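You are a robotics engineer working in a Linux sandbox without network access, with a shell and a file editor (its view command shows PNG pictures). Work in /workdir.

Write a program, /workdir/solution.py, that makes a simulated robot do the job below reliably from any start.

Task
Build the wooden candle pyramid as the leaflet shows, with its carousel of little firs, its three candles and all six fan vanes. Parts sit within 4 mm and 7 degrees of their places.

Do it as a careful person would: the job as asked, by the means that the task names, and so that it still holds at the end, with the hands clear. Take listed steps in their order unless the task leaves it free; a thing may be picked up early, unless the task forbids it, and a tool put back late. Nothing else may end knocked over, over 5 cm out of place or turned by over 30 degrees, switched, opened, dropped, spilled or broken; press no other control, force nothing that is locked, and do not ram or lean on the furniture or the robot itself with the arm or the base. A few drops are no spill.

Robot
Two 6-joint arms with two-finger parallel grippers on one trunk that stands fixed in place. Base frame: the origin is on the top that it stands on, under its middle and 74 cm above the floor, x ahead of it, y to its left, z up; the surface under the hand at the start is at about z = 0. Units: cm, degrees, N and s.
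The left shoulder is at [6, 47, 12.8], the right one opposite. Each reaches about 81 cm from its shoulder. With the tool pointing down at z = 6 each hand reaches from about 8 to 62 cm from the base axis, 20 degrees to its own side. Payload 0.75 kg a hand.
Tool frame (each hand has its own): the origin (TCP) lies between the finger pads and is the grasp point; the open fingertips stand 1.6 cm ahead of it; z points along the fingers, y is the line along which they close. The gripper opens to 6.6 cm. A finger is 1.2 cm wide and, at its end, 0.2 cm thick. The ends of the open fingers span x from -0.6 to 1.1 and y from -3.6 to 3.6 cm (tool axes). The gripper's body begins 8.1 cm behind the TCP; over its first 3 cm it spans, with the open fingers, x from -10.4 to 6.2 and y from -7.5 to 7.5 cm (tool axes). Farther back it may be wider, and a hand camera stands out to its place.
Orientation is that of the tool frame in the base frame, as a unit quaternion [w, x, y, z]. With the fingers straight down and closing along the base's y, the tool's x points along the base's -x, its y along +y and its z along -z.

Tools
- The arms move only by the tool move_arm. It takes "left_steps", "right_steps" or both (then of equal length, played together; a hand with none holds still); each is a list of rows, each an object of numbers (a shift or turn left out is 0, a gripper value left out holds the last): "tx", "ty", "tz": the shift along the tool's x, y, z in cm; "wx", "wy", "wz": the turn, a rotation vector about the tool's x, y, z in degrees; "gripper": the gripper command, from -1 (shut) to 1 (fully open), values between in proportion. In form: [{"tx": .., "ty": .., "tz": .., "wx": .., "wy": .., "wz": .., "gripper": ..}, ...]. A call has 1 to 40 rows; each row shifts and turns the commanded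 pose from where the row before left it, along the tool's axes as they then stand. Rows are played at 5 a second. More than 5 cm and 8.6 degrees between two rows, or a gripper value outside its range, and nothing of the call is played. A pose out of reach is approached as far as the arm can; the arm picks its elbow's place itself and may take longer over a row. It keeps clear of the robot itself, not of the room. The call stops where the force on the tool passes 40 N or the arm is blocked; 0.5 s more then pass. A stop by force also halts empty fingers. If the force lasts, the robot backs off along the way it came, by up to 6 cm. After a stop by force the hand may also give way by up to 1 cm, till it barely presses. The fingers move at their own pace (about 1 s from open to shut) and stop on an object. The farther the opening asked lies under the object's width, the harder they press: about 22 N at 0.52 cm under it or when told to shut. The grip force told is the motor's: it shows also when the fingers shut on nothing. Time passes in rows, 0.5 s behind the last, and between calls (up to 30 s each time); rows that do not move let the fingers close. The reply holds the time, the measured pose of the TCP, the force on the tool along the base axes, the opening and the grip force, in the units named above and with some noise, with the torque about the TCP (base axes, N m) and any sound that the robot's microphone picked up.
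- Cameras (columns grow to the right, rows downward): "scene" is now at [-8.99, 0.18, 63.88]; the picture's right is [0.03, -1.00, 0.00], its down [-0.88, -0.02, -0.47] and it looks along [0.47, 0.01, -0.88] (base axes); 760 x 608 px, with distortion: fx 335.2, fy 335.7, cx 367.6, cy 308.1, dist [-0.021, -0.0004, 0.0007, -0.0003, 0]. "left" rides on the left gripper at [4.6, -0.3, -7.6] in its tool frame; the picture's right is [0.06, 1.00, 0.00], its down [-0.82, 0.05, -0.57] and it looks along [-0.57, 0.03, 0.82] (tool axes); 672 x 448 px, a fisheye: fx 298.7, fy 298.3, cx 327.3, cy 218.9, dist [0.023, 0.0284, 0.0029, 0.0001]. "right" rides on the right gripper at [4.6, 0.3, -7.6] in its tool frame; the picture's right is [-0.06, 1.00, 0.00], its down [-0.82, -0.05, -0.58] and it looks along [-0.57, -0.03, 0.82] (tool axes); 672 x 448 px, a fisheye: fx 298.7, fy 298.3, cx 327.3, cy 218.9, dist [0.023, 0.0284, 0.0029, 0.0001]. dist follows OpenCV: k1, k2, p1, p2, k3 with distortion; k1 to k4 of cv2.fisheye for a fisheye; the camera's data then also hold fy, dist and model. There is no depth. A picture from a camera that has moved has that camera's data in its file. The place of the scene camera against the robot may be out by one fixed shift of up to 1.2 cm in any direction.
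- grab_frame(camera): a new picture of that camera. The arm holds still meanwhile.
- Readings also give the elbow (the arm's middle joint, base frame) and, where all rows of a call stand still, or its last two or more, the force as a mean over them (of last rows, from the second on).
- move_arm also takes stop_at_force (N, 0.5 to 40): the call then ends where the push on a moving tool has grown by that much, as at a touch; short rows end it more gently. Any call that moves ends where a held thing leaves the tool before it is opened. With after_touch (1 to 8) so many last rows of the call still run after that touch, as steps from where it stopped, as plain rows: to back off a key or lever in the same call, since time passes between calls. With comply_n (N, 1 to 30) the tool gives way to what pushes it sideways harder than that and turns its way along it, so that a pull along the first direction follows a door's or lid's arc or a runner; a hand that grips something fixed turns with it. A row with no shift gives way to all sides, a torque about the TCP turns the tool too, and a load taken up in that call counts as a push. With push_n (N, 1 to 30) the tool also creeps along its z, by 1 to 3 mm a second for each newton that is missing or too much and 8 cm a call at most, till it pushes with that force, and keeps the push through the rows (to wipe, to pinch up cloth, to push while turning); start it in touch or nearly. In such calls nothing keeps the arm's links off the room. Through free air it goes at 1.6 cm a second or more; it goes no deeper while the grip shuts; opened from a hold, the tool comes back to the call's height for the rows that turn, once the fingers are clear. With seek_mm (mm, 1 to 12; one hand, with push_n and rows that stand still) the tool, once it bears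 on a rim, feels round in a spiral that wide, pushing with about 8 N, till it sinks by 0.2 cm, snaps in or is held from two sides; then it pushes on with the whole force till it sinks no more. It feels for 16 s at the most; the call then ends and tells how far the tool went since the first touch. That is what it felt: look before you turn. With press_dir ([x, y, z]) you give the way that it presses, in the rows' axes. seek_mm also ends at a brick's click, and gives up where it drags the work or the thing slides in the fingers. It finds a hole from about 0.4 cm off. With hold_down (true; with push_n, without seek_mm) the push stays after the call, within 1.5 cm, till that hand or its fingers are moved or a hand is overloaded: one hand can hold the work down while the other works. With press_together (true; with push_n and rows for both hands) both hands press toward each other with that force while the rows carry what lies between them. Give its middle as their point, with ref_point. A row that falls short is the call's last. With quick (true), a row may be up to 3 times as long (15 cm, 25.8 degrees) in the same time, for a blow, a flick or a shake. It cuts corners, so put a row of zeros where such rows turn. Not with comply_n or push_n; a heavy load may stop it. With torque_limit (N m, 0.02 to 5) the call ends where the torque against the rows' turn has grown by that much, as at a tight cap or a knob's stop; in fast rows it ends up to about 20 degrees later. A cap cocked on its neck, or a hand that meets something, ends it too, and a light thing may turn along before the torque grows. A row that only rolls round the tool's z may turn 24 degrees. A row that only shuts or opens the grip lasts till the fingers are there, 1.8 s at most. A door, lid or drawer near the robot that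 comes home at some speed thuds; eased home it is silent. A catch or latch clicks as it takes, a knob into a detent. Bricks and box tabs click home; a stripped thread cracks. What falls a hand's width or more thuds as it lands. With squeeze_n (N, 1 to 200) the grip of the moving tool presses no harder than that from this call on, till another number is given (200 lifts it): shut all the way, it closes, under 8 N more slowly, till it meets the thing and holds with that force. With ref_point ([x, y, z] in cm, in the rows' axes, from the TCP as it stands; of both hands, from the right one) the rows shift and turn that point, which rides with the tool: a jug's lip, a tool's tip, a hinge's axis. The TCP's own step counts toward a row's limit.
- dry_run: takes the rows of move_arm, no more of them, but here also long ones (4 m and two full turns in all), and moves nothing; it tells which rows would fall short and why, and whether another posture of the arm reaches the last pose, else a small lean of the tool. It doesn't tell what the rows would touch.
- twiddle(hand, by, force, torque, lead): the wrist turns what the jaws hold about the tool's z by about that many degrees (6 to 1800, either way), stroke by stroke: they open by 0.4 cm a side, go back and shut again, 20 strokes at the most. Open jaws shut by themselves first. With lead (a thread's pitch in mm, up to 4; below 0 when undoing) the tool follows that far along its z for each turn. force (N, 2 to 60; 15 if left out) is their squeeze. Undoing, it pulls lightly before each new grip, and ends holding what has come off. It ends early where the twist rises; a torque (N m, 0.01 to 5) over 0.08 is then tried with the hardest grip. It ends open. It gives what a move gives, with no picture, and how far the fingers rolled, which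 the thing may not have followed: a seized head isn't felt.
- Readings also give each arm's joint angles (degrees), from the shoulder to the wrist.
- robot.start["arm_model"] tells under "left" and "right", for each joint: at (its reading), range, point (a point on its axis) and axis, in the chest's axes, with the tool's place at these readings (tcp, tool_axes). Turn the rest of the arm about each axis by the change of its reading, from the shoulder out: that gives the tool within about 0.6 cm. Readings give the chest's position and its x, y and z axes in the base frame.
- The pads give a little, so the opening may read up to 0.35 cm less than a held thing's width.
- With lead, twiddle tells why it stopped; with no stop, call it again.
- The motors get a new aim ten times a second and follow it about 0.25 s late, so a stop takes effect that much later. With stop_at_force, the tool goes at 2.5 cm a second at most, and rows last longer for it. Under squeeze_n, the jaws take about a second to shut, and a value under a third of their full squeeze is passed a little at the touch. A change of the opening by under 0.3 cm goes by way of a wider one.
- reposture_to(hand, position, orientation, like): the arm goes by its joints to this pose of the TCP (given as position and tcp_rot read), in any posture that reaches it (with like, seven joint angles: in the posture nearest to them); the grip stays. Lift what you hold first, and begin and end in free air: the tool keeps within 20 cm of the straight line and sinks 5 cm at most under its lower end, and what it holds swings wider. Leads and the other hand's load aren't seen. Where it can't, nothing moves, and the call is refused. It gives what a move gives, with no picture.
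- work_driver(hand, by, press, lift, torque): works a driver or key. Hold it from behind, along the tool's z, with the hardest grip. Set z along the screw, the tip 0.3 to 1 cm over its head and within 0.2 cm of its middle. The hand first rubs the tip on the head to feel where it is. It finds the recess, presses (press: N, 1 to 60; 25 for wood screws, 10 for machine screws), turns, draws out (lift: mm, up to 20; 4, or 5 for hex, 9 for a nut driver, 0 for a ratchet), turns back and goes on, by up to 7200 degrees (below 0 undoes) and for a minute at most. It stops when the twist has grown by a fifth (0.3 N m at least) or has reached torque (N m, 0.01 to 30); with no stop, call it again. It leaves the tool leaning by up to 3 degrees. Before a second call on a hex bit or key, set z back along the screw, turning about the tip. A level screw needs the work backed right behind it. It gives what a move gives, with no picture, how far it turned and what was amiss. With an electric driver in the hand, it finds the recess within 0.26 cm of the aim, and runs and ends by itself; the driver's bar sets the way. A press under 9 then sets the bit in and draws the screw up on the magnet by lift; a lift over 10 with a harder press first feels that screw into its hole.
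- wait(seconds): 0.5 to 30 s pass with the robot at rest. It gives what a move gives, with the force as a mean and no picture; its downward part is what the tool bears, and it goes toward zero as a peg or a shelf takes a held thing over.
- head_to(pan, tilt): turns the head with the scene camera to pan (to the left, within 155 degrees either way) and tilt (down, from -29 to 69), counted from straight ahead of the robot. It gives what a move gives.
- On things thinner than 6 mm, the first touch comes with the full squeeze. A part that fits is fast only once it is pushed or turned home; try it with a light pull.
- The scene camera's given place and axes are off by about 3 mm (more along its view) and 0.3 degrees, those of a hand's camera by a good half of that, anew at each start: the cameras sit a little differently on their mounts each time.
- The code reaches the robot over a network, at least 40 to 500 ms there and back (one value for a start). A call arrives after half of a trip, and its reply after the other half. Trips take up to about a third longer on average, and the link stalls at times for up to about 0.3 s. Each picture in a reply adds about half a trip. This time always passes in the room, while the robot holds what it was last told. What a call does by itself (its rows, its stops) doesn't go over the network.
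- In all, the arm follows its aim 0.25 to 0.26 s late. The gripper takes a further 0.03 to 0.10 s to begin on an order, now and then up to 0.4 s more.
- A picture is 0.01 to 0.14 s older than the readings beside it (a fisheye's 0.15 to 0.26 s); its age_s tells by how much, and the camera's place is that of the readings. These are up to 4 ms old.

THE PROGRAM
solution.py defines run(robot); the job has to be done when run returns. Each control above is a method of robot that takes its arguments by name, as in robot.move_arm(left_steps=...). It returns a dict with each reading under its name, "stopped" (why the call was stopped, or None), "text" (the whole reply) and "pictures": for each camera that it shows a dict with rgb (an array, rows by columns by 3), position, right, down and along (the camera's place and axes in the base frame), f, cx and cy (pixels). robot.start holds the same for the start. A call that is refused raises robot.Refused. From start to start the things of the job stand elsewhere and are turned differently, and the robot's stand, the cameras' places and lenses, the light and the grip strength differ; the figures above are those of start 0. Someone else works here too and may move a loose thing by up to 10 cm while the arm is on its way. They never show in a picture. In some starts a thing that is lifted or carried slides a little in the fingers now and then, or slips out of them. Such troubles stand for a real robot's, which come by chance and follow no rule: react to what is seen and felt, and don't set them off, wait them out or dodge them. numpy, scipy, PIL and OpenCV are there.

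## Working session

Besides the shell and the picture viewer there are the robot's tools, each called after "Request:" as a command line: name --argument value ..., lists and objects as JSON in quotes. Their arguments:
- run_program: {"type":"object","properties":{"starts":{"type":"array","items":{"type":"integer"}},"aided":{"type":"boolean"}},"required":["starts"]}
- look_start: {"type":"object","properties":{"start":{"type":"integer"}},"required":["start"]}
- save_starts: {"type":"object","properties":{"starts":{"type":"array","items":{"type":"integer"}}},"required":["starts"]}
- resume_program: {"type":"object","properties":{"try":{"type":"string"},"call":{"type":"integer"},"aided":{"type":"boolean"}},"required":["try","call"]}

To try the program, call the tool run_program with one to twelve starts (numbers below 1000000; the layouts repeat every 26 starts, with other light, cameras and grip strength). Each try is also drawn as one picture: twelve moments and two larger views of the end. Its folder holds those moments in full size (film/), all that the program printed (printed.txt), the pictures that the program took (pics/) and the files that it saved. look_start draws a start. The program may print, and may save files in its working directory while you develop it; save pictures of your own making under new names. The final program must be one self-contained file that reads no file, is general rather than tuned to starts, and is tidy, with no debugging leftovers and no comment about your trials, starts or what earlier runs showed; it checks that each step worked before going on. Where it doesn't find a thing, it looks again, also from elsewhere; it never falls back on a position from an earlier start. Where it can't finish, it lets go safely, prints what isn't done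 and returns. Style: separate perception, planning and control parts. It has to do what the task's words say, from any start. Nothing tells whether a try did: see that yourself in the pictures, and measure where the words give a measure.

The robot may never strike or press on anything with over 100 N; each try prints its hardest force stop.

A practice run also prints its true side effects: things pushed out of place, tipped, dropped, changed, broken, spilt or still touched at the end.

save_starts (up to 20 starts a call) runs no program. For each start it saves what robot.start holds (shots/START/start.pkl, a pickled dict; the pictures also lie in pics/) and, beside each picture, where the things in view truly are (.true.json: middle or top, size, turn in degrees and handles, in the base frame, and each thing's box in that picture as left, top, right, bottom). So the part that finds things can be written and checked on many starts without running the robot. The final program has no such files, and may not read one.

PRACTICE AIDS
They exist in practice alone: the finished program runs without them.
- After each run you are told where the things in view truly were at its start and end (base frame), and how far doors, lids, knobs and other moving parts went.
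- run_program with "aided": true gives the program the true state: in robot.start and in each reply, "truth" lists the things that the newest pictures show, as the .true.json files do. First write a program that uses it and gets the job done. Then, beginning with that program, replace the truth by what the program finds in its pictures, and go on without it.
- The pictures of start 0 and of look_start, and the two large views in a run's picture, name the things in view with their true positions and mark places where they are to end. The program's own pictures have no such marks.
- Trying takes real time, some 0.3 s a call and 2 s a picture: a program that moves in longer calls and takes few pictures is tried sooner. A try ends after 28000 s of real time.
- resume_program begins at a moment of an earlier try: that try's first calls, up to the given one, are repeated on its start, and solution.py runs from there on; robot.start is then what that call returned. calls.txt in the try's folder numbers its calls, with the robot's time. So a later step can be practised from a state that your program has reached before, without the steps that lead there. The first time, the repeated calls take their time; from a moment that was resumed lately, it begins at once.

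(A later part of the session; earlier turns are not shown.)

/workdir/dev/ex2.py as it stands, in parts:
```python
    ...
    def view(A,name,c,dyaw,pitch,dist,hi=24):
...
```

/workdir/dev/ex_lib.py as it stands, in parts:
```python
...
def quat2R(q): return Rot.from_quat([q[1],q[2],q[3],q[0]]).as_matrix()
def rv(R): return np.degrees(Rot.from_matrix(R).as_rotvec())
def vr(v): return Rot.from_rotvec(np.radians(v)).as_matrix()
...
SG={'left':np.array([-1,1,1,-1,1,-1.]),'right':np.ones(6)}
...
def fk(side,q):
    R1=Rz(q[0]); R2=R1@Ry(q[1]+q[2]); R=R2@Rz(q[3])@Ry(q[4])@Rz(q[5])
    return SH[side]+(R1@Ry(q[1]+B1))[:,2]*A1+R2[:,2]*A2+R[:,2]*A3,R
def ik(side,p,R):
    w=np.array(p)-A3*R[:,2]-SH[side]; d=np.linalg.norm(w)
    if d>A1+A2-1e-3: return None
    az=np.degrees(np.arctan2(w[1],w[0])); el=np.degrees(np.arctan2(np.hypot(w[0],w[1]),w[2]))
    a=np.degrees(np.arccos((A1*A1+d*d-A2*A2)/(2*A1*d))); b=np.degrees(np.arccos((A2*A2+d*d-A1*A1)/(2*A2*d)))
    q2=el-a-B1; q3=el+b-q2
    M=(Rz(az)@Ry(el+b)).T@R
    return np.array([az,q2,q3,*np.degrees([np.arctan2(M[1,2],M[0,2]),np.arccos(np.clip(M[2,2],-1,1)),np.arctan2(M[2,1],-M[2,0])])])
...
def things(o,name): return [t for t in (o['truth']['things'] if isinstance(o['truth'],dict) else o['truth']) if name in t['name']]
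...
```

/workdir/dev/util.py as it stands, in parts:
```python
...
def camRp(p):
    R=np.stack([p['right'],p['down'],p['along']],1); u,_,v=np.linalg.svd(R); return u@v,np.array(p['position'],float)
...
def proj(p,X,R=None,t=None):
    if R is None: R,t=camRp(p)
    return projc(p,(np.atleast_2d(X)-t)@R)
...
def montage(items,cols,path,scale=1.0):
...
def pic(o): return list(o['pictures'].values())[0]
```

```bash
cd /workdir && python3 -c "
import sys; sys.path.insert(0,'dev')
from ex_lib import *
from util import camRp
for s in (2,):
  log=pickle.load(open(f'runs/006_start{s}/log.pkl','rb'))
  st=log[0]['o']; 
  p0,R0=fk('left',np.delete(st['arm_model']['left']['at'],2)*SG['left']); Rc,tc=camRp(st['pictures']['left']); Rm=R0.T@Rc; tm=R0.T@(tc-p0); print(Rm,tm)
  for e in log:
    if e['kind']=='move' and e['tag']=='hyst':
        sd=e['side']; qc=ik(sd,e['cp'],e['cR']); q=np.delete(e['o'][sd+'_joint angles'],2)*SG[sd]
        print(e['o']['t'],'err',q-qc,e['o'][sd+'_position']-e['cp'],e['o'][sd+'_wrist_force'])
    if e['kind']=='pic' and e['side']=='left':
        Rc,tc=camRp(e['pic']); R=Rc@Rm.T; p=tc-R@tm
        print('   pic',e['tag'],p-e['o']['left_position'],rv(R@quat2R(e['o']['left_tcp_rot']).T),e['pic']['age_s'])
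"
python3 -c "
import sys; sys.path.insert(0,'dev')
from util import *
log=pickle.load(open('runs/006_start0/log.pkl','rb'))
P=[e for e in log if e['kind']=='pic']
montage([(e['tag'],e['pic']['rgb'][::-1,::-1]) for e in P[1:7]],3,'/tmp/a.png',.9)
"
```

```text
[[ 0.06 -0.82 -0.57]
 [ 1.    0.05  0.03]
 [ 0.   -0.58  0.82]] [ 4.5  -0.18 -7.56]
   pic b0 [ 0.04  0.21 -0.11] [-0.05 -0.14  0.08] 0.218
   pic b1 [ 0.01 -0.01 -0.03] [ 0.12  0.09 -0.01] 0.212
   pic b2 [-0.09  0.04 -0.07] [ 0.07  0.12 -0.24] 0.23
   pic b3 [-0.02  0.21 -0.13] [ 0.05 -0.05 -0.08] 0.227
   pic b4 [ 0.06  0.26 -0.03] [ 0.01  0.   -0.05] 0.212
   pic b5 [-0.03  0.18 -0.13] [-0.02 -0.07  0.04] 0.212
   pic b6 [ 0.14  0.27 -0.18] [-0.07 -0.23  0.08] 0.235
   pic b7 [ 0.    0.21 -0.13] [ 0.03 -0.22  0.06] 0.233
   pic b8 [-0.    0.19 -0.09] [ 0.1  -0.12  0.08] 0.217
   pic b9 [-0.05  0.11 -0.02] [ 0.07  0.04 -0.01] 0.222
   pic b10 [-0.01 -0.07  0.01] [0.11 0.02 0.  ] 0.227
   pic b11 [-0.05  0.13 -0.12] [-0.03 -0.09 -0.03] 0.235
   pic b12 [-0.05  0.14 -0.08] [-0.06 -0.1   0.16] 0.211
   pic b13 [ 0.03  0.26 -0.12] [-0.06 -0.08 -0.01] 0.224
   pic b14 [ 0.    0.24 -0.14] [ 0.02 -0.16  0.02] 0.208
   pic b15 [ 0.14  0.27 -0.15] [-0.12 -0.13  0.07] 0.23
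51.0 err [ 0.03 -0.3  -0.07  0.51  0.06 -0.56] [0.11 0.1  0.32] [-0.8, 0.2, 0.9]
51.9 err [-0.12 -0.35 -0.22  0.91  0.16 -0.66] [0.14 0.04 0.33] [0.4, 0.3, 1.6]
52.7 err [-0.27 -0.5  -0.07  0.41 -0.24 -0.26] [-0.04 -0.14  0.39] [0.4, -0.4, 1.6]
53.5 err [-0.42 -0.35 -0.12  0.81 -0.14 -0.66] [-0.05 -0.11  0.33] [-0.1, -0.1, 1.2]
54.3 err [-0.57 -0.4  -0.17  0.91 -0.04 -1.06] [-0.07 -0.16  0.37] [0.6, -1.2, 1.2]
55.1 err [-0.52 -0.45 -0.12  0.81 -0.04 -0.96] [-0.09 -0.17  0.41] [0.4, -1.4, 1.3]
   pic h5 [-0.01  0.17 -0.08] [ 0.1  -0.05  0.  ] 0.207
56.0 err [-0.37 -0.4  -0.17  0.61  0.06 -0.56] [-0.07 -0.17  0.4 ] [-1.6, -0.8, 1.2]
56.8 err [-0.52 -0.45 -0.22  0.71 -0.04 -0.86] [-0.06 -0.18  0.43] [-0.9, -1.1, 1.2]
57.5 err [-0.52 -0.45 -0.12  0.71 -0.04 -0.86] [-0.07 -0.17  0.41] [0.0, -0.3, 2.1]
58.3 err [-0.52 -0.45 -0.12  0.71 -0.04 -0.86] [-0.07 -0.16  0.39] [0.7, -0.2, 1.2]
   pic h9 [-0.06  0.15 -0.04] [ 0.04 -0.03  0.04] 0.215
59.2 err [-0.37 -0.3   0.03  1.11  0.16 -0.46] [0.01 0.11 0.14] [-0.2, -0.2, 1.9]
60.0 err [-0.22 -0.15  0.18  1.01  0.56 -0.16] [-0.05  0.31 -0.11] [-2.3, 2.5, -0.7]
60.8 err [-0.07  0.    0.33  1.21  0.16 -0.36] [ 0.09  0.34 -0.24] [0.5, 0.2, 0.4]
61.6 err [ 0.08  0.15  0.48  0.71  0.16 -0.06] [ 0.04  0.39 -0.44] [0.3, 0.0, -0.9]
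62.5 err [0.13 0.3  0.63 0.71 0.26 0.04] [ 0.02  0.47 -0.64] [0.0, 0.8, -1.7]
63.3 err [ 0.08  0.45  0.68  0.71  0.06 -0.06] [-0.05  0.42 -0.79] [0.2, -0.6, -1.6]
   pic h15 [-0.02  0.18 -0.09] [ 0.02 -0.08  0.05] 0.226
64.2 err [0.23 0.6  0.53 0.71 0.26 0.04] [ 0.07  0.44 -0.82] [0.6, -0.1, -1.2]
65.1 err [0.08 0.55 0.68 1.01 0.06 0.04] [ 0.05  0.45 -0.87] [0.2, 0.5, -2.3]
   pic h17 [-0.03  0.15 -0.04] [-0.04  0.04  0.26] 0.231
66.0 err [ 0.03  0.6   0.63  1.21  0.06 -0.16] [ 0.09  0.42 -0.93] [1.9, -0.9, -1.5]
66.8 err [-0.02  0.75  0.68  1.21  0.26 -0.36] [ 0.04  0.45 -1.01] [0.5, 0.0, -3.1]
67.6 err [-0.02  0.75  0.58  1.21  0.26 -0.36] [ 0.04  0.44 -0.98] [0.9, 1.2, -3.0]
68.4 err [-0.02  0.75  0.58  1.21  0.26 -0.36] [ 0.04  0.43 -0.96] [0.4, 0.3, -2.6]
   pic h21 [-0.06  0.15 -0.05] [ 0.12 -0.07  0.07] 0.212
```

View /tmp/a.png

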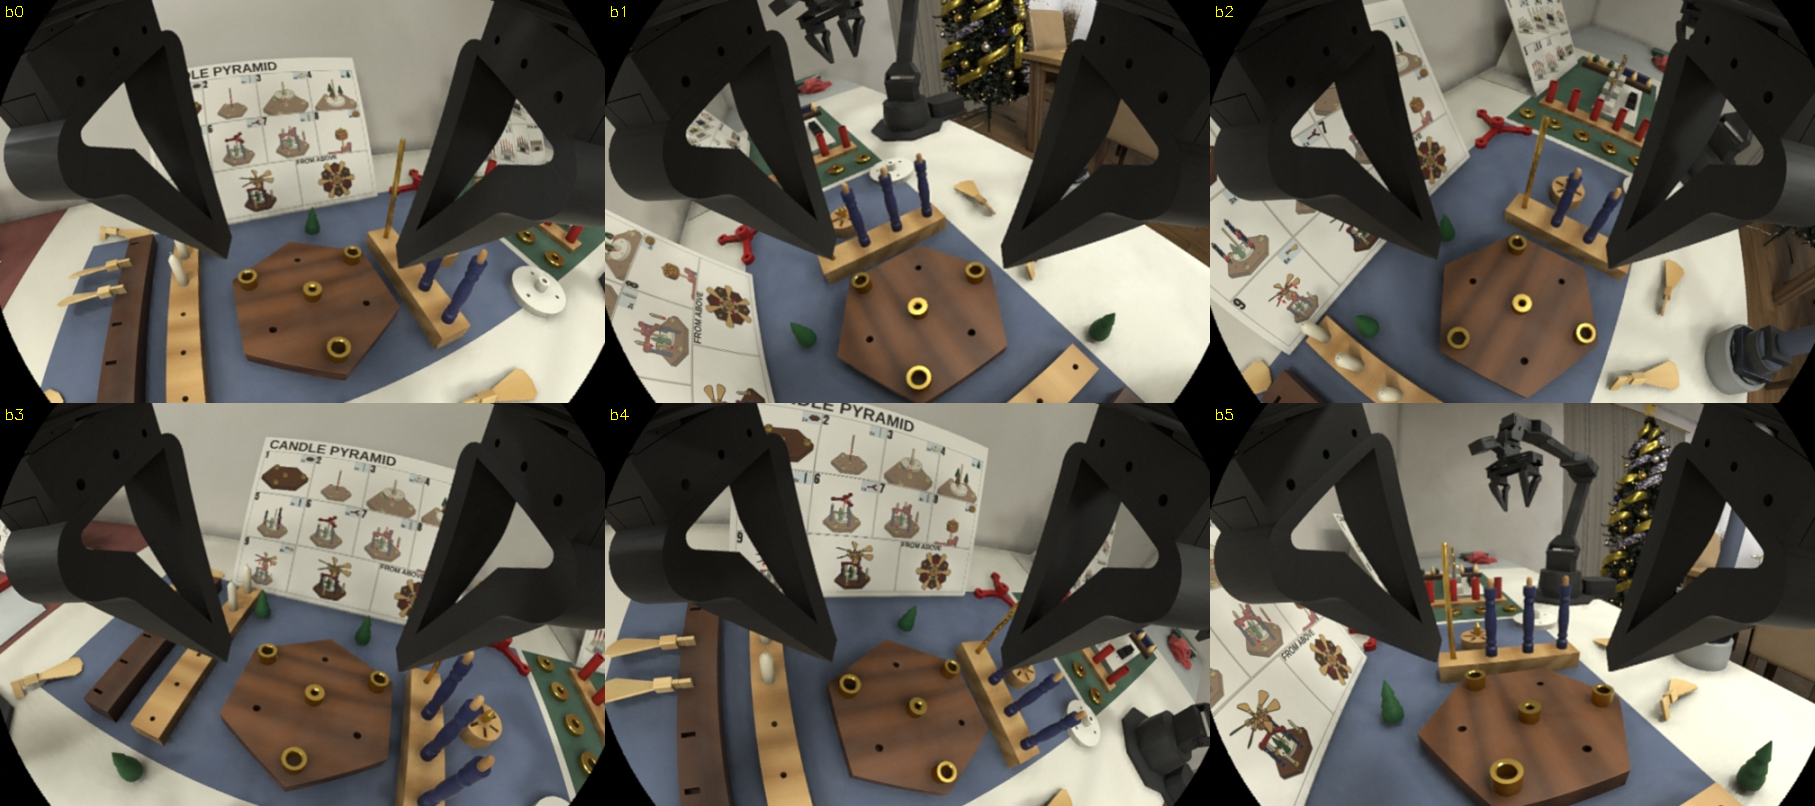

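```bash
cd /workdir && python3 -c "
import sys; sys.path.insert(0,'dev')
from ex_lib import *
from util import camRp, least_squares
for s in (0,2,4):
  log=pickle.load(open(f'runs/006_start{s}/log.pkl','rb'))
  for sd in ['left','right']:
    D=[(camRp(e['pic']),np.array(e['o'][sd+'_position']),quat2R(e['o'][sd+'_tcp_rot'])) for e in log if e['kind']=='pic' and e['side']==sd]
    A=np.vstack([np.c_[R,np.eye(3)] for _,p,R in D]); b=np.concatenate([c[1]-p for c,p,R in D])
    x=np.linalg.lstsq(A,b,rcond=None)[0]
    M0=D[0][2].T@D[0][0][0]
    f=lambda x:np.concatenate([rv(c[0]@(vr(x[:3])@R@M0@vr(x[3:])).T) for c,p,R in D])
    r=least_squares(f,np.zeros(6))
    print(s,sd,x,np.std(A@x-b).round(3),r.x[:3],rv(M0@vr(r.x[3:])),np.std(r.fun).round(3))
"
python3 -c "
import sys; sys.path.insert(0,'dev')
from util import *
log=pickle.load(open('runs/004_start0/log.pkl','rb'))
im=pic(log[3][1])['rgb']
im=(255*(im/255.)**.5).astype(np.uint8)
im=cv2.resize(im[130:],None,fx=2.5,fy=2.5,interpolation=cv2.INTER_CUBIC)
cv2.imwrite('/tmp/a.png',im[...,::-1])
"
```

```text
0 left [ 4.66 -0.29 -7.62 -0.08 -0.2  -0.09] 0.028 [-0.11  0.04  0.09] [-28.03 -26.47  83.72] 0.067
0 right [ 4.66  0.29 -7.66  0.    0.13 -0.07] 0.021 [-0.17 -0.09  0.1 ] [-26.9  -28.51  90.35] 0.076
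2 left [ 4.66 -0.28 -7.61  0.13  0.09 -0.08] 0.026 [-0.05  0.07  0.27] [-28.04 -26.54  83.77] 0.062
2 right [ 4.67  0.29 -7.73  0.04 -0.04 -0.13] 0.023 [-0.01  0.02 -0.15] [-26.85 -28.45  90.02] 0.073
4 left [ 4.67 -0.29 -7.62  0.16  0.02 -0.07] 0.031 [-0.04  0.01 -0.08] [-28.09 -26.46  83.57] 0.088
4 right [ 4.68  0.27 -7.59 -0.04 -0.02  0.01] 0.031 [0.06 0.01 0.1 ] [-26.73 -28.44  90.38] 0.118
```

View /tmp/a.png

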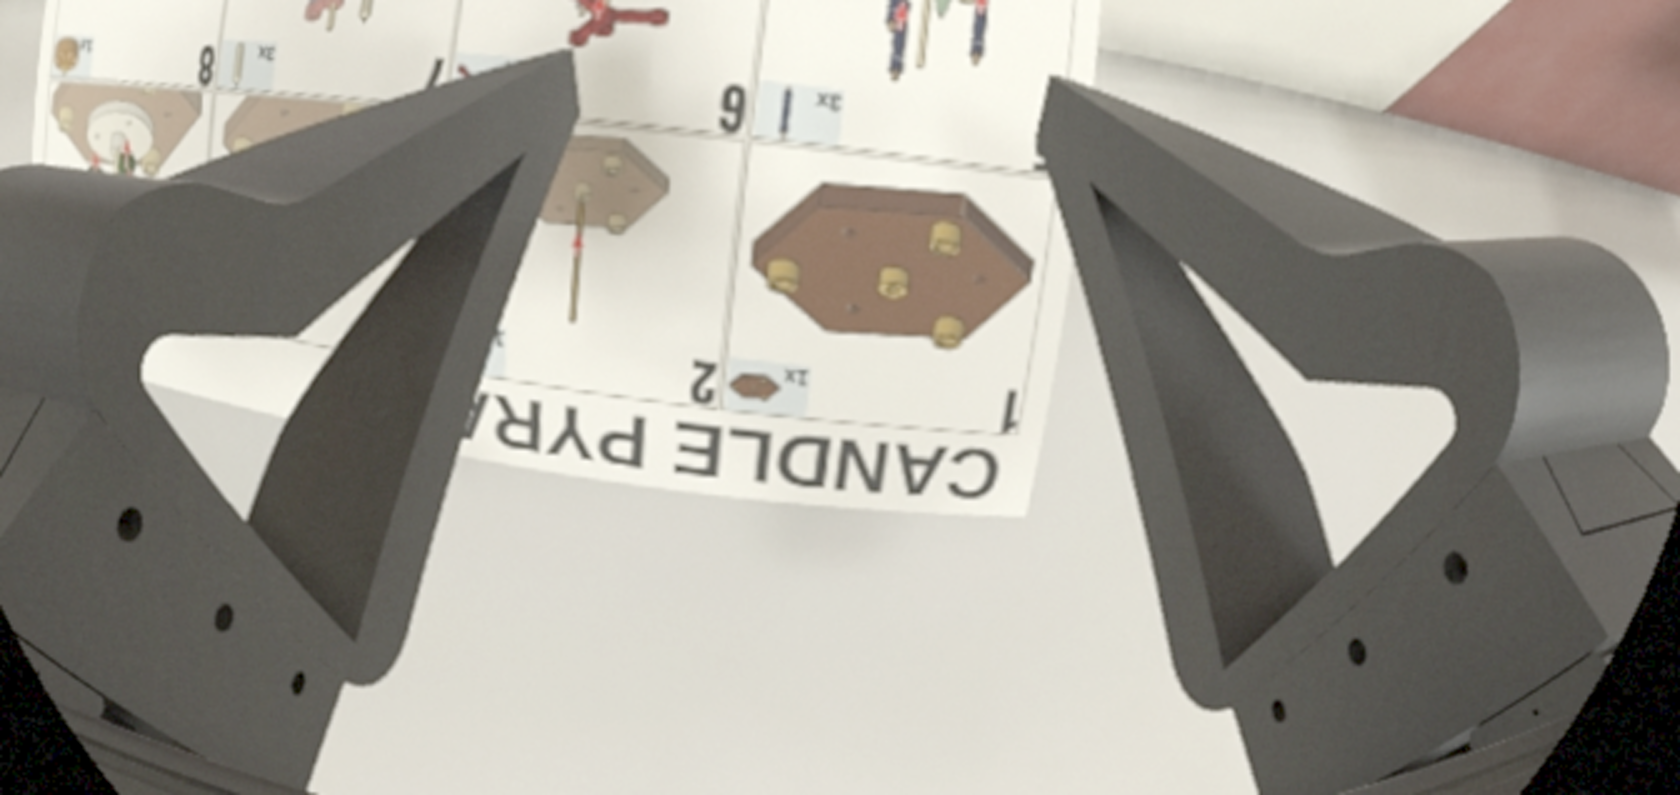

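```bash
cd /workdir && python3 -c "
import sys; sys.path.insert(0,'dev')
from util import *
out=[]
for c in ['left','right']:
    S=[]; K=set()
    for i in range(26):
        d=pickle.load(open(f'shots/{i}/start.pkl','rb')); p=d['pictures'][c]
        S.append(p['rgb'].max(2)); K.add((p['f'],p['cx'],p['cy'],p['fy'],tuple(p['dist']),p['rgb'].shape))
    print(K)
    S=np.array(S)
    for nm,m in (('p10',np.percentile(S,25,axis=0)),('max',S.max(0))):
        out.append((c+nm,np.repeat(m.astype(np.uint8)[130:230,190:470,None],3,2)))
montage(out,2,'/tmp/a.png',3)
for i in range(0,26,3):
    d=pickle.load(open(f'shots/{i}/start.pkl','rb')); p=d['pictures']['scene']; print(i,p['position'],p['f'],p['cx'],p['cy'],p['dist'][0],d['head pan, tilt'],d['left_position'],d['right_position'])
"
```

```text
{(298.7, 327.3, 218.9, 298.3, (np.float64(0.023), np.float64(0.0284), np.float64(0.0029), np.float64(0.0001)), (448, 672, 3))}
{(298.7, 327.3, 218.9, 298.3, (np.float64(0.023), np.float64(0.0284), np.float64(0.0029), np.float64(0.0001)), (448, 672, 3))}
0 [-8.99  0.18 63.88] 335.2 367.6 308.1 -0.021 [1.4, 61.9] [30.21, 18.41, 24.14] [33.54, -10.7, 21.21]
3 [-9.24  1.28 63.77] 318.0 367.6 308.1 -0.021 [10.8, 62.8] [33.7, 24.75, 26.73] [28.44, -3.91, 21.21]
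6 [-8.39  1.77 64.68] 371.3 367.6 308.1 -0.021 [13.1, 55.7] [30.35, 34.61, 31.43] [39.5, -47.13, 20.26]
9 [-9.01  0.33 63.87] 360.4 367.6 308.1 -0.021 [2.7, 62.0] [38.7, 36.44, 23.84] [28.62, -1.16, 21.12]
12 [-8.5   1.87 64.6 ] 345.2 367.6 308.1 -0.021 [14.0, 56.4] [30.94, 28.29, 28.44] [34.55, -6.52, 21.11]
15 [-8.87  0.52 64.  ] 370.1 367.6 308.1 -0.021 [4.2, 60.9] [35.83, 21.44, 21.29] [34.78, -5.43, 21.09]
18 [-9.52  0.56 63.46] 328.1 367.6 308.1 -0.021 [5.0, 65.5] [27.37, 22.57, 31.66] [28.62, -2.52, 26.04]
21 [-9.69  1.45 63.43] 336.8 367.6 308.1 -0.021 [13.0, 65.7] [30.45, 18.06, 24.62] [27.86, -7.04, 25.13]
24 [-7.69  1.35 65.42] 319.3 367.6 308.1 -0.021 [9.2, 50.5] [34.2, 24.02, 21.35] [28.65, -1.09, 21.03]
```

View /tmp/a.png

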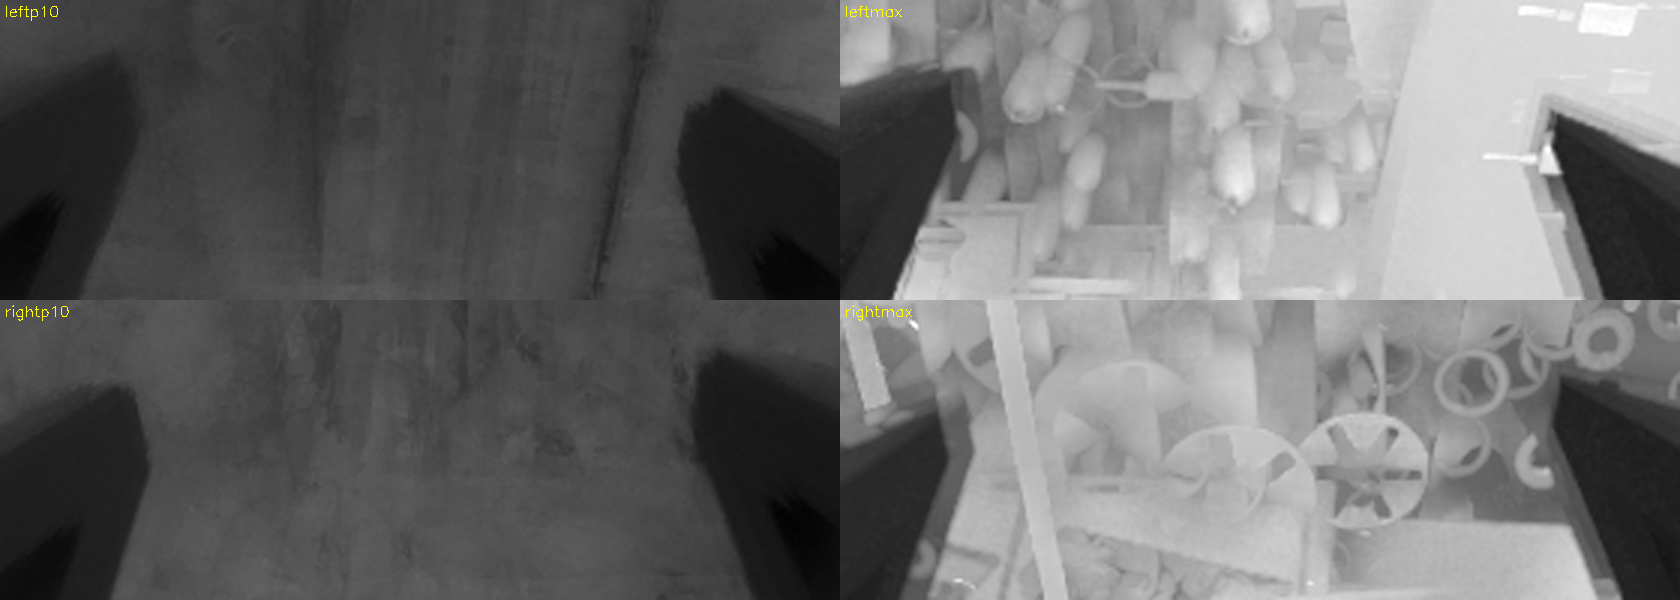

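```bash
mkdir -p /workdir/src && cd /workdir && cat > src/10_geometry.py <<'EOF'
# ======================================================================================
# Geometry: poses are 4 x 4 matrices, lengths are in cm and angles in degrees
# ======================================================================================

X, Y, Z = np.eye(3)
RAD = np.pi / 180


def unit(v):
    v = np.asarray(v, float)
    return v / np.maximum(np.linalg.norm(v, axis=-1, keepdims=True), 1e-12)


def rot(vector):
    """The rotation matrix of a rotation vector."""
    return cv2.Rodrigues(np.asarray(vector, float) * RAD)[0]


def rotvec(matrix):
    return Rotation.from_matrix(matrix).as_rotvec() / RAD


def pose(place=(0, 0, 0), axes=None):
    result = np.eye(4)
    result[:3, 3] = place
    if axes is not None:
        result[:3, :3] = axes
    return result


def turn(vector):
    return pose(axes=rot(vector))


def inverse(t):
    return pose(-t[:3, :3].T @ t[:3, 3], t[:3, :3].T)


def apply(t, points):
    return np.asarray(points, float) @ t[:3, :3].T + t[:3, 3]


def shifted(t, shift):
    """The pose moved along the outer frame's axes."""
    return pose(t[:3, 3] + shift, t[:3, :3])


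def nudged(t, step):
    """The pose after a step (shift, rotation vector) given in its own axes."""
    return t @ pose(step[:3], rot(step[3:]))


def step_between(a, b):
    """The step that nudges pose a to pose b."""
    d = inverse(a) @ b
    return np.r_[d[:3, 3], rotvec(d[:3, :3])]


def angle_between(a, b):
    return np.arccos(np.clip(unit(a) @ unit(b), -1, 1)) / RAD


def swing(a, b):
    """The smallest rotation that takes direction a to direction b."""
    return rot(unit(np.cross(a, b)) * angle_between(a, b))


def heading(v):
    return np.arctan2(v[1], v[0]) / RAD


def wrap(angle, period=360):
    return (angle + period / 2) % period - period / 2


def polar(radius, angle, z=0.0):
    return np.array([radius * np.cos(angle * RAD), radius * np.sin(angle * RAD), z])


class Link:
    """An uncertain relative pose. Chains of links place the cameras and the things."""

    def __init__(self, value, spread=None):
        self.pose = self.mean = value
        self.info = None
        if spread is not None:
            self.expect(value, spread)

    def expect(self, value, spread):
        """Start from this pose, believed to within spread (six sigmas or a covariance)."""
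        spread = np.asarray(spread, float)
        self.pose = self.mean = value
        self.info = np.diag(spread ** -2.0) if spread.ndim == 1 else np.linalg.inv(spread)


def chain_pose(chain):
    result = np.eye(4)
    for link in chain:
        result = result @ link.pose
    return result
EOF
cat > src/20_shape.py <<'EOF'
# ======================================================================================
# Perception 1: shapes that can be projected into a picture
# ======================================================================================

SAMPLE_PITCH = 0.12
PLANES_PER_SOLID = 14


class Shape:
    """A rigid model: convex solids that hide things and edges that show in pictures."""

    def __init__(self):
        self.solids = []        # plane equations, inside where normal . x + offset < 0
        self.corners = []       # the corner points of each solid
        self.paints = []        # the material of each solid
        self.cones = []         # turned faces, whose outline depends on the viewpoint
        self.rows = []          # fixed edge samples: point, tangent, two normals, paint

    def _solid(self, corners, paint):
        hull = ConvexHull(corners)
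        planes = hull.equations[np.unique(hull.equations.round(4) + 0.0, axis=0,
                                          return_index=True)[1]]
        self.solids.append(np.resize(planes, (PLANES_PER_SOLID, 4)))
        self.corners.append(np.asarray(corners, float))
        self.paints.append(paint)
        return planes

    def line(self, a, b, normal_a, normal_b, paint):
        a, b = np.asarray(a, float), np.asarray(b, float)
        length = np.linalg.norm(b - a)
        count = int(np.clip(length / SAMPLE_PITCH, 2, 40))
        for s in (np.arange(count) + 0.5) / count:
            self.rows.append([*(a + s * (b - a)), *((b - a) / count), *normal_a, *normal_b, paint])

    def circle(self, centre, radius, normal_a, normal_b, paint):
        """A level circle; the normals beside it are given as (outward, upward)."""
        count = int(np.clip(2 * np.pi * radius / SAMPLE_PITCH, 20, 120))
        for angle in np.arange(count) * 360 / count:
            out = polar(1, angle)
            self.rows.append([*(centre + radius * out),
                              *polar(2 * np.pi * radius / count, angle + 90),
                              *(normal_a[0] * out + normal_a[1] * Z),
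                              *(normal_b[0] * out + normal_b[1] * Z), paint])

    def block(self, corners, paint, edges=True):
        """A convex solid with flat faces."""
        corners = np.asarray(corners, float)
        planes = self._solid(corners, paint)
        touches = np.abs(corners @ planes[:, :3].T + planes[:, 3]) < 1e-3
        for i, j in combinations(range(len(planes)) if edges else (), 2):
            ends = corners[touches[:, i] & touches[:, j]]
            if len(ends) == 2:
                self.line(*ends, planes[i, :3], planes[j, :3], paint)

    def box(self, xs, ys, zs, paint, at=np.eye(4), edges=True):
        self.block(apply(at, list(product(xs, ys, zs))), paint, edges)

    def lathe(self, profile, paint, at=np.zeros(3)):
        """A turned body; the profile lists (radius, height) from the bottom up."""
        profile = [(0, profile[0][1]), *profile, (0, profile[-1][1])]
        faces = list(zip(profile, profile[1:]))
        normals = [unit([z1 - z0, r0 - r1]) for (r0, z0), (r1, z1) in faces]
        for (r0, z0), (r1, z1) in faces:
            if z1 > z0:
                self.cones.append((at, r0, z0, r1, z1, paint))
                self._solid([at + polar(r, a, z) for r, z in ((r0, z0), (r1, z1))
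                             for a in range(0, 360, 30)], paint)
        for (radius, z), below, above in zip(profile[1:], normals, normals[1:]):
            if radius > 0.1:
                self.circle(at + z * Z, radius, below, above, paint)

    def hole(self, centre, radius):
        self.circle(np.asarray(centre, float), radius, (0, 1), (0, 1), HOLE)

    def slot(self, xs, ys, z, at=np.eye(4)):
        ring = apply(at, [(xs[i], ys[j], z) for i, j in ((0, 0), (1, 0), (1, 1), (0, 1))])
        for a, b in zip(ring, np.roll(ring, -1, axis=0)):
            self.line(a, b, Z, Z, HOLE)

    def done(self):
        self.rows = np.array(self.rows, float).reshape(-1, 13)
        self.solids = np.array(self.solids)
        self.middles = np.array([(c.min(0) + c.max(0)) / 2 for c in self.corners])
        self.radii = np.array([np.linalg.norm(c - m, axis=1).max()
                               for c, m in zip(self.corners, self.middles)])
        return self

    def edges_from(self, eye):
        """Edge samples that face the eye: points, tangents, outward directions, paints.

        The outward direction is zero on creases, which have the thing on both sides.
        """
        points, tangents, a, b = (self.rows[:, i:i + 3] for i in (0, 3, 6, 9))
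        paints = self.rows[:, 12].astype(int)
        rays = unit(eye - points)
        facing_a, facing_b = (rays * a).sum(1), (rays * b).sum(1)
        front, back = np.maximum(facing_a, facing_b), np.minimum(facing_a, facing_b)
        outline = (front > 0) & (back <= 0)
        crease = (back > 0.2) & ((a * b).sum(1) < 0.6)
        mark = (paints == HOLE) & (front > 0.2)
        outward = (a + b) * outline[:, None] + np.cross(tangents, a) * mark[:, None]
        keep = outline | crease | mark
        found = [(points[keep], tangents[keep], outward[keep], paints[keep])]
        for at, r0, z0, r1, z1, paint in self.cones:
            slope, rel = (r1 - r0) / (z1 - z0), eye - at
            cosine = (r0 + slope * (rel[2] - z0)) / max(np.hypot(rel[0], rel[1]), 1e-9)
            if abs(cosine) < 1:
                count = int(np.clip((z1 - z0) / SAMPLE_PITCH, 2, 80))
                s = (np.arange(count)[:, None] + 0.5) / count
                for sign in (-1, 1):
                    out = polar(1, heading(rel) + sign * np.arccos(cosine) / RAD)
                    along = (r1 - r0) * out + (z1 - z0) * Z
                    found.append((at + r0 * out + z0 * Z + s * along,
                                  np.tile(along / count, (count, 1)),
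                                  np.tile(out - slope * Z, (count, 1)), np.full(count, paint)))
        return [np.concatenate(column) for column in zip(*found)]

    def hides(self, eye, points, grow=0.0):
        """Which points are hidden from the eye by this shape, grown by a margin."""
        rays = points - eye
        to_middle = self.middles - eye
        along = np.clip(rays @ to_middle.T / (rays ** 2).sum(1)[:, None], 0, 1)
        miss = np.linalg.norm(along[..., None] * rays[:, None] - to_middle, axis=2)
        ray, solid = np.nonzero(miss < self.radii + 2 * max(grow, 0))
        planes = self.solids[solid]
        start = planes[..., :3] @ eye + planes[..., 3] - grow
        rate = np.einsum('npk,nk->np', planes[..., :3], rays[ray])
        crossing = -start / np.where(np.abs(rate) < 1e-9, 1e-9, rate)
        enters = np.where(rate < 0, crossing, 0).max(1, initial=0)
        leaves = np.where(rate >= 0, crossing, 1).min(1, initial=1)
        hidden = np.zeros(len(points), bool)
        hidden[ray[enters < leaves]] = True
        return hidden

    def distance(self, points):
        """A lower bound of each point's distance from the shape (negative inside)."""
        rough = np.linalg.norm(points[:, None] - self.middles, axis=2) - self.radii
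        point, solid = np.nonzero(rough < 4)
        planes = self.solids[solid]
        fine = (np.einsum('npk,nk->np', planes[..., :3], points[point]) + planes[..., 3]).max(1)
        rough[point, solid] = np.maximum(rough[point, solid], fine)
        return rough.min(1)
EOF
cat > src/30_view.py <<'EOF'
# ======================================================================================
# Perception 3: pictures, and fitting shapes to their edges
# ======================================================================================

EDGE_NOISE = 0.7        # px, of one edge sample
EDGE_SPACING = 3.0      # px between the samples along an edge


class View:
    """One picture with its lens, the chain that places it, and the things that it may show."""

    def __init__(self, picture, chain):
        self.rgb = np.asarray(picture['rgb'])
        self.smooth = cv2.GaussianBlur(self.rgb.astype(np.float32), (0, 0), 0.6)
        self.focal = np.array([picture['f'], picture.get('fy', picture['f'])], float)
        self.centre = np.array([picture['cx'], picture['cy']], float)
        self.dist = np.asarray(picture.get('dist', np.zeros(5)), float)
        self.fisheye = picture.get('model') == 'fisheye'
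        self.size = np.array(self.rgb.shape[1::-1])
        self.chain = chain
        self.things = {}        # thing -> (shape, chain) at the time of the picture

    @property
    def pose(self):
        return chain_pose(self.chain)

    def lens(self, local):
        """Pixels of points that are given in the camera's axes."""
        k = self.dist
        if self.fisheye:
            radius = np.maximum(np.hypot(local[:, 0], local[:, 1]), 1e-9)
            theta = np.arctan2(radius, local[:, 2])
            t = theta ** 2
            bent = theta * (1 + t * (k[0] + t * (k[1] + t * (k[2] + t * k[3]))))
            return local[:, :2] * (bent / radius)[:, None] * self.focal + self.centre
        a, b = np.clip(local[:, :2] / np.maximum(local[:, 2:], 1e-3), -2.5, 2.5).T
        t = a * a + b * b
        gain = 1 + t * (k[0] + t * (k[1] + t * k[4]))
        flat = np.c_[a * gain + 2 * k[2] * a * b + k[3] * (t + 2 * a * a),
                     b * gain + k[2] * (t + 2 * b * b) + 2 * k[3] * a * b]
        return flat * self.focal + self.centre

    def project(self, points):
        return self.lens(apply(inverse(self.pose), np.atleast_2d(points)))

    def rays(self, pixels):
        """The directions in the room along which these pixels look."""
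        pixels = np.atleast_2d(np.asarray(pixels, float))
        flat = (pixels - self.centre) / self.focal
        for _ in range(8):
            if self.fisheye:
                theta = np.linalg.norm(flat, axis=1, keepdims=True)
                local = np.c_[flat * np.sinc(theta / np.pi), np.cos(theta)]
            else:
                local = np.c_[flat, np.ones(len(flat))]
            flat = flat + 0.85 * (pixels - self.lens(local)) / self.focal
        return unit(local) @ self.pose[:3, :3].T

    def on_level(self, pixels, z):
        """Where these pixels' rays meet the level plane at height z."""
        eye, rays = self.pose[:3, 3], self.rays(pixels)
        return eye + rays * ((z - eye[2]) / np.minimum(rays[:, 2:], -1e-3))

    def inside(self, pixels, border=4):
        within = ((pixels > border) & (pixels < self.size - 1 - border)).all(1)
        if self.fisheye:
            within &= np.linalg.norm(pixels - self.centre, axis=1) < 0.5 * self.size[0] - border
        return within

    def colours(self, pixels):
        """Colours at an array (rows, columns, 2) of pixel positions."""
        return cv2.remap(self.smooth, pixels.astype(np.float32), None, cv2.INTER_LINEAR,
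                         borderMode=cv2.BORDER_REPLICATE)

    def unhidden(self, points, owner=None):
        """Which points in the room lie in the picture with nothing known before them."""
        eye = self.pose[:3, 3]
        seen = self.inside(self.project(points))
        for thing, (shape, chain) in self.things.items():
            if seen.any():
                back = inverse(chain_pose(chain))
                grow = -0.01 if thing is owner else thing.halo
                seen[seen] = ~shape.hides(apply(back, eye), apply(back, points[seen]), grow)
        return seen


class Outline:
    """The edges of one thing as one view should show them."""

    def __init__(self, view, thing):
        self.view, self.thing = view, thing
        shape, self.chain = view.things[thing]
        place, camera = chain_pose(self.chain), view.pose
        points, tangents, outward, paints = shape.edges_from(apply(inverse(place), camera[:3, 3]))
        points = apply(place, points)
        local = apply(inverse(camera), points)
        pixels = view.lens(local)
        slopes = np.stack([(view.lens(local + 0.01 * axis) - pixels) / 0.01
                           for axis in camera[:3, :3]], axis=2)
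        along = np.einsum('nij,nj->ni', slopes, tangents @ place[:3, :3].T)
        share = np.minimum(np.linalg.norm(along, axis=1) / EDGE_SPACING, 1)
        keep = np.diff(np.floor(np.cumsum(share)), prepend=0) > 0
        keep[keep] = view.unhidden(points[keep], thing)
        normals = unit(along[keep] @ [[0, 1], [-1, 0]])
        slopes, outward = slopes[keep], outward[keep] @ place[:3, :3].T
        normals[np.einsum('ni,nij,nj->n', normals, slopes, outward) < 0] *= -1
        self.points, self.pixels, self.normals = points[keep], pixels[keep], normals
        self.paints, self.crease = paints[keep], ~outward.any(1)
        self.slopes = np.einsum('ni,nij->nj', normals, slopes)

    def __len__(self):
        return len(self.points)

    def evidence(self, reach, shift=(0, 0)):
        """Offsets along the normals, with the contrast and an edge's likelihood at each."""
        offsets = np.arange(-reach - 2, reach + 2.1, 0.5)
        spots = self.pixels[:, None] + shift + offsets[:, None] * self.normals[:, None]
        aside = (self.normals @ [[0, 1], [-1, 0]])[:, None]
        strip = sum(self.view.colours(spots + s * aside) for s in (-1, 0, 1)) / 3
        inner, outer = strip[:, :-8], strip[:, 8:]
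        change = strip[:, 5:-3] - strip[:, 3:-5]
        contrast = np.linalg.norm(change, axis=2)
        relative = contrast / (strip[:, 4:-4].mean(2) + 40)
        likely = relative ** 2 / (relative ** 2 + 0.045 ** 2)
        hole = self.paints == HOLE
        likely[hole] *= change[hole].sum(2) > 0
        own = paint_match(inner / self.view.white, self.paints[:, None])
        other = paint_match(outer / self.view.white, self.paints[:, None])
        fits = np.where(self.crease[:, None], 0.7 * np.minimum(own, other), own * (1 - 0.3 * other))
        likely[~hole] *= 0.15 + 0.85 * fits[~hole]
        return offsets[4:-4], contrast, likely

    def candidates(self, reach):
        """For each sample, the offsets of the edges near it and their likelihoods."""
        offsets, contrast, likely = self.evidence(reach + 0.5)
        before, here, after = contrast[:, :-2], contrast[:, 1:-1], contrast[:, 2:]
        peak = (here >= before) & (here > after)
        strongest = maximum_filter1d(here, 11, axis=1)
        fine = 0.25 * (before - after) / np.minimum(before - 2 * here + after, -1e-6)
        return (offsets[1:-1] + np.where(peak, fine, 0),
                likely[:, 1:-1] * peak * np.sqrt(here / (strongest + 1e-6)))

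    def jacobian(self, links):
        """How each sample moves along its normal when the free links are nudged."""
        result = np.zeros((len(self), 6 * len(links)))
        for chain, sign in ((self.chain, 1), (self.view.chain, -1)):
            frame = np.eye(4)
            for link in chain:
                frame = frame @ link.pose
                if link in links:
                    i = 6 * links.index(link)
                    lever = np.cross(self.points - frame[:3, 3], self.slopes) * RAD
                    result[:, i:i + 3] += sign * self.slopes @ frame[:3, :3]
                    result[:, i + 3:i + 6] += sign * lever @ frame[:3, :3]
        return result

    def support(self):
        """From 0 to 1: how well the picture bears out the outline where it is now."""
        if len(self) < 6:
            return 0.0
        offsets, likely = self.candidates(2)
        best = (likely * np.exp(-0.5 * (offsets / 1.0) ** 2)).max(1)
        return float(np.average(best, weights=np.where(self.crease, 0.2, 1)))


def fit(sights, links, reaches=(6, 3, 2)):
    """Adjust the links till the outlines of the sights (view, thing) lie on edges.

    Returns the information matrix of the result, priors included.
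    """
    prior = block_diag(*[link.info for link in links])
    info = prior
    for reach in reaches:
        outlines = [o for o in (Outline(*sight) for sight in sights) if len(o)]
        if not outlines:
            break
        offsets, likely = map(np.vstack, zip(*[o.candidates(reach) for o in outlines]))
        jacobian = np.vstack([o.jacobian(links) for o in outlines])
        strain = np.concatenate([step_between(link.mean, link.pose) for link in links])
        step = np.zeros(len(strain))
        for width in np.geomspace(0.6 * reach, max(0.2 * reach, 0.6), 8):
            misses = offsets - (jacobian @ step)[:, None]
            votes = likely * np.exp(-0.5 * (misses / width) ** 2)
            total = votes.sum(1) + 1e-9
            weighted = jacobian.T * (total / (total + 0.15) / max(EDGE_NOISE, 0.5 * width) ** 2)
            info = prior + weighted @ jacobian
            pull = weighted @ ((votes * offsets).sum(1) / total)
            step = np.linalg.solve(info, pull - prior @ strain)
        for link, own in zip(links, step.reshape(-1, 6)):
            link.pose = nudged(link.pose, own)
    return info
EOF
python3 -c "
import sys; sys.path.insert(0,'dev')
from util import *
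# colour statistics from scene pictures at known spots
import collections
S=collections.defaultdict(list)
for i in range(26):
    d=pickle.load(open(f'shots/{i}/start.pkl','rb')); p=d['pictures']['scene']; im=cv2.GaussianBlur(p['rgb'].astype(np.float32),(0,0),.7)
    th=json.load(open(f'shots/{i}/pics/000_scene.true.json'))['things']
    col=lambda X:np.array([im[int(round(v)),int(round(u))] for u,v in proj(p,X)])
    white=np.median(col([[x,y,0] for x in (2,6,10,14) for y in range(-30,30,5)]),0)
    S['whiteabs'].append(white/200)
    for t in th:
        c=np.array(t['centre']); n=t['name']
        off={'pyramid base':[4,2,.2],'carousel disc':[-2.3,0,-.2],'fan hub':[-2.8,0,-1],'three-armed yoke':[-1,0,.5]}.get(n,[0,0,0])
        S[n].append(col(c+off)[0]/white)
    S['mat'].append(np.median(col([[x,y,0] for x in (30,40,50) for y in (-28,-20,16,42,27)]),0)/white)
for n,v in S.items():
    v=np.array(v)+.04; f=np.c_[np.log(v[:,0]/v[:,1]),np.log(v[:,2]/v[:,1]),np.log(v.mean(1))]
    print(n,np.percentile(f,20,0),np.median(f,0),np.percentile(f,80,0))
for i in range(0,12):
    d=pickle.load(open(f'shots/{i}/start.pkl','rb')); s=''
    for c in d['pictures']:
        v=d['pictures'][c]['rgb'].reshape(-1,3).astype(float); m=v.min(1); k=m>np.percentile(m,93); w=np.median(v[k],0); s+=f' {c} {w} {np.log(w[[0,2]]/w[1])}'
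    print(i,s)
"
```

```text
whiteabs [ 0.03 -0.13  0.02] [ 0.05 -0.12  0.06] [ 0.06 -0.1   0.1 ]
pyramid base [ 0.31 -0.27 -1.15] [ 0.33 -0.25 -1.04] [ 0.34 -0.23 -0.97]
spindle [-0.04 -0.4  -1.1 ] [ 0.12 -0.13 -0.97] [ 0.21  0.15 -0.72]
carousel disc [-0.01 -0.01 -0.14] [ 0.   -0.   -0.02] [0.01 0.01 0.05]
three-armed yoke [ 0.92 -0.03 -1.51] [ 1.08  0.01 -1.22] [ 1.23  0.05 -1.  ]
fan hub [ 0.17 -0.39 -1.17] [ 0.22 -0.33 -0.96] [ 0.24 -0.19 -0.89]
little fir [-0.46 -0.37 -1.45] [-0.43 -0.34 -1.21] [-0.38 -0.3  -1.06]
pillar [-0.04  0.04 -1.38] [ 0.04  0.32 -1.24] [ 0.13  0.45 -0.99]
pyramid candle [ 0.05 -0.18 -0.7 ] [ 0.07 -0.11 -0.48] [ 0.12 -0.09 -0.34]
fan vane [ 0.11 -0.31 -0.53] [ 0.14 -0.24 -0.39] [ 0.18 -0.17 -0.19]
mat [-0.08  0.13 -0.85] [-0.06  0.19 -0.81] [-0.01  0.22 -0.78]
0  scene [213. 201. 177.] [ 0.06 -0.13] right [166. 157. 140.] [ 0.06 -0.11] left [223. 218. 197.] [ 0.02 -0.1 ]
1  scene [236. 224. 198.] [ 0.05 -0.12] right [182. 167. 144.] [ 0.09 -0.15] left [221. 205. 179.] [ 0.08 -0.14]
2  scene [255. 255. 237.] [ 0.   -0.07] right [207. 200. 181.] [ 0.03 -0.1 ] left [185. 180. 163.] [ 0.03 -0.1 ]
3  scene [237. 226. 194.] [ 0.05 -0.15] right [205. 192. 164.] [ 0.07 -0.16] left [196. 177. 150.] [ 0.1  -0.17]
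4  scene [248. 233. 204.] [ 0.06 -0.13] right [188. 177. 155.] [ 0.06 -0.13] left [202. 189. 164.] [ 0.07 -0.14]
5  scene [229. 217. 189.] [ 0.05 -0.14] right [212. 198. 172.] [ 0.07 -0.14] left [205. 191. 165.] [ 0.07 -0.15]
6  scene [230. 222. 198.] [ 0.04 -0.11] right [208. 214. 198.] [-0.03 -0.08] left [211. 205. 189.] [ 0.03 -0.08]
7  scene [202. 192. 170.] [ 0.05 -0.12] right [174. 169. 149.] [ 0.03 -0.13] left [197. 192. 175.] [ 0.03 -0.09]
8  scene [225. 215. 191.] [ 0.05 -0.12] right [183. 178. 162.] [ 0.03 -0.09] left [193. 183. 162.] [ 0.05 -0.12]
9  scene [210. 198. 169.] [ 0.06 -0.16] right [177. 165. 144.] [ 0.07 -0.14] left [220. 208. 182.] [ 0.06 -0.13]
10  scene [225. 216. 193.] [ 0.04 -0.11] right [205. 191. 163.] [ 0.07 -0.16] left [217. 205. 179.] [ 0.06 -0.14]
11  scene [232. 216. 190.] [ 0.07 -0.13] right [208. 205. 187.] [ 0.01 -0.09] left [184. 182. 164.] [ 0.01 -0.1 ]
```

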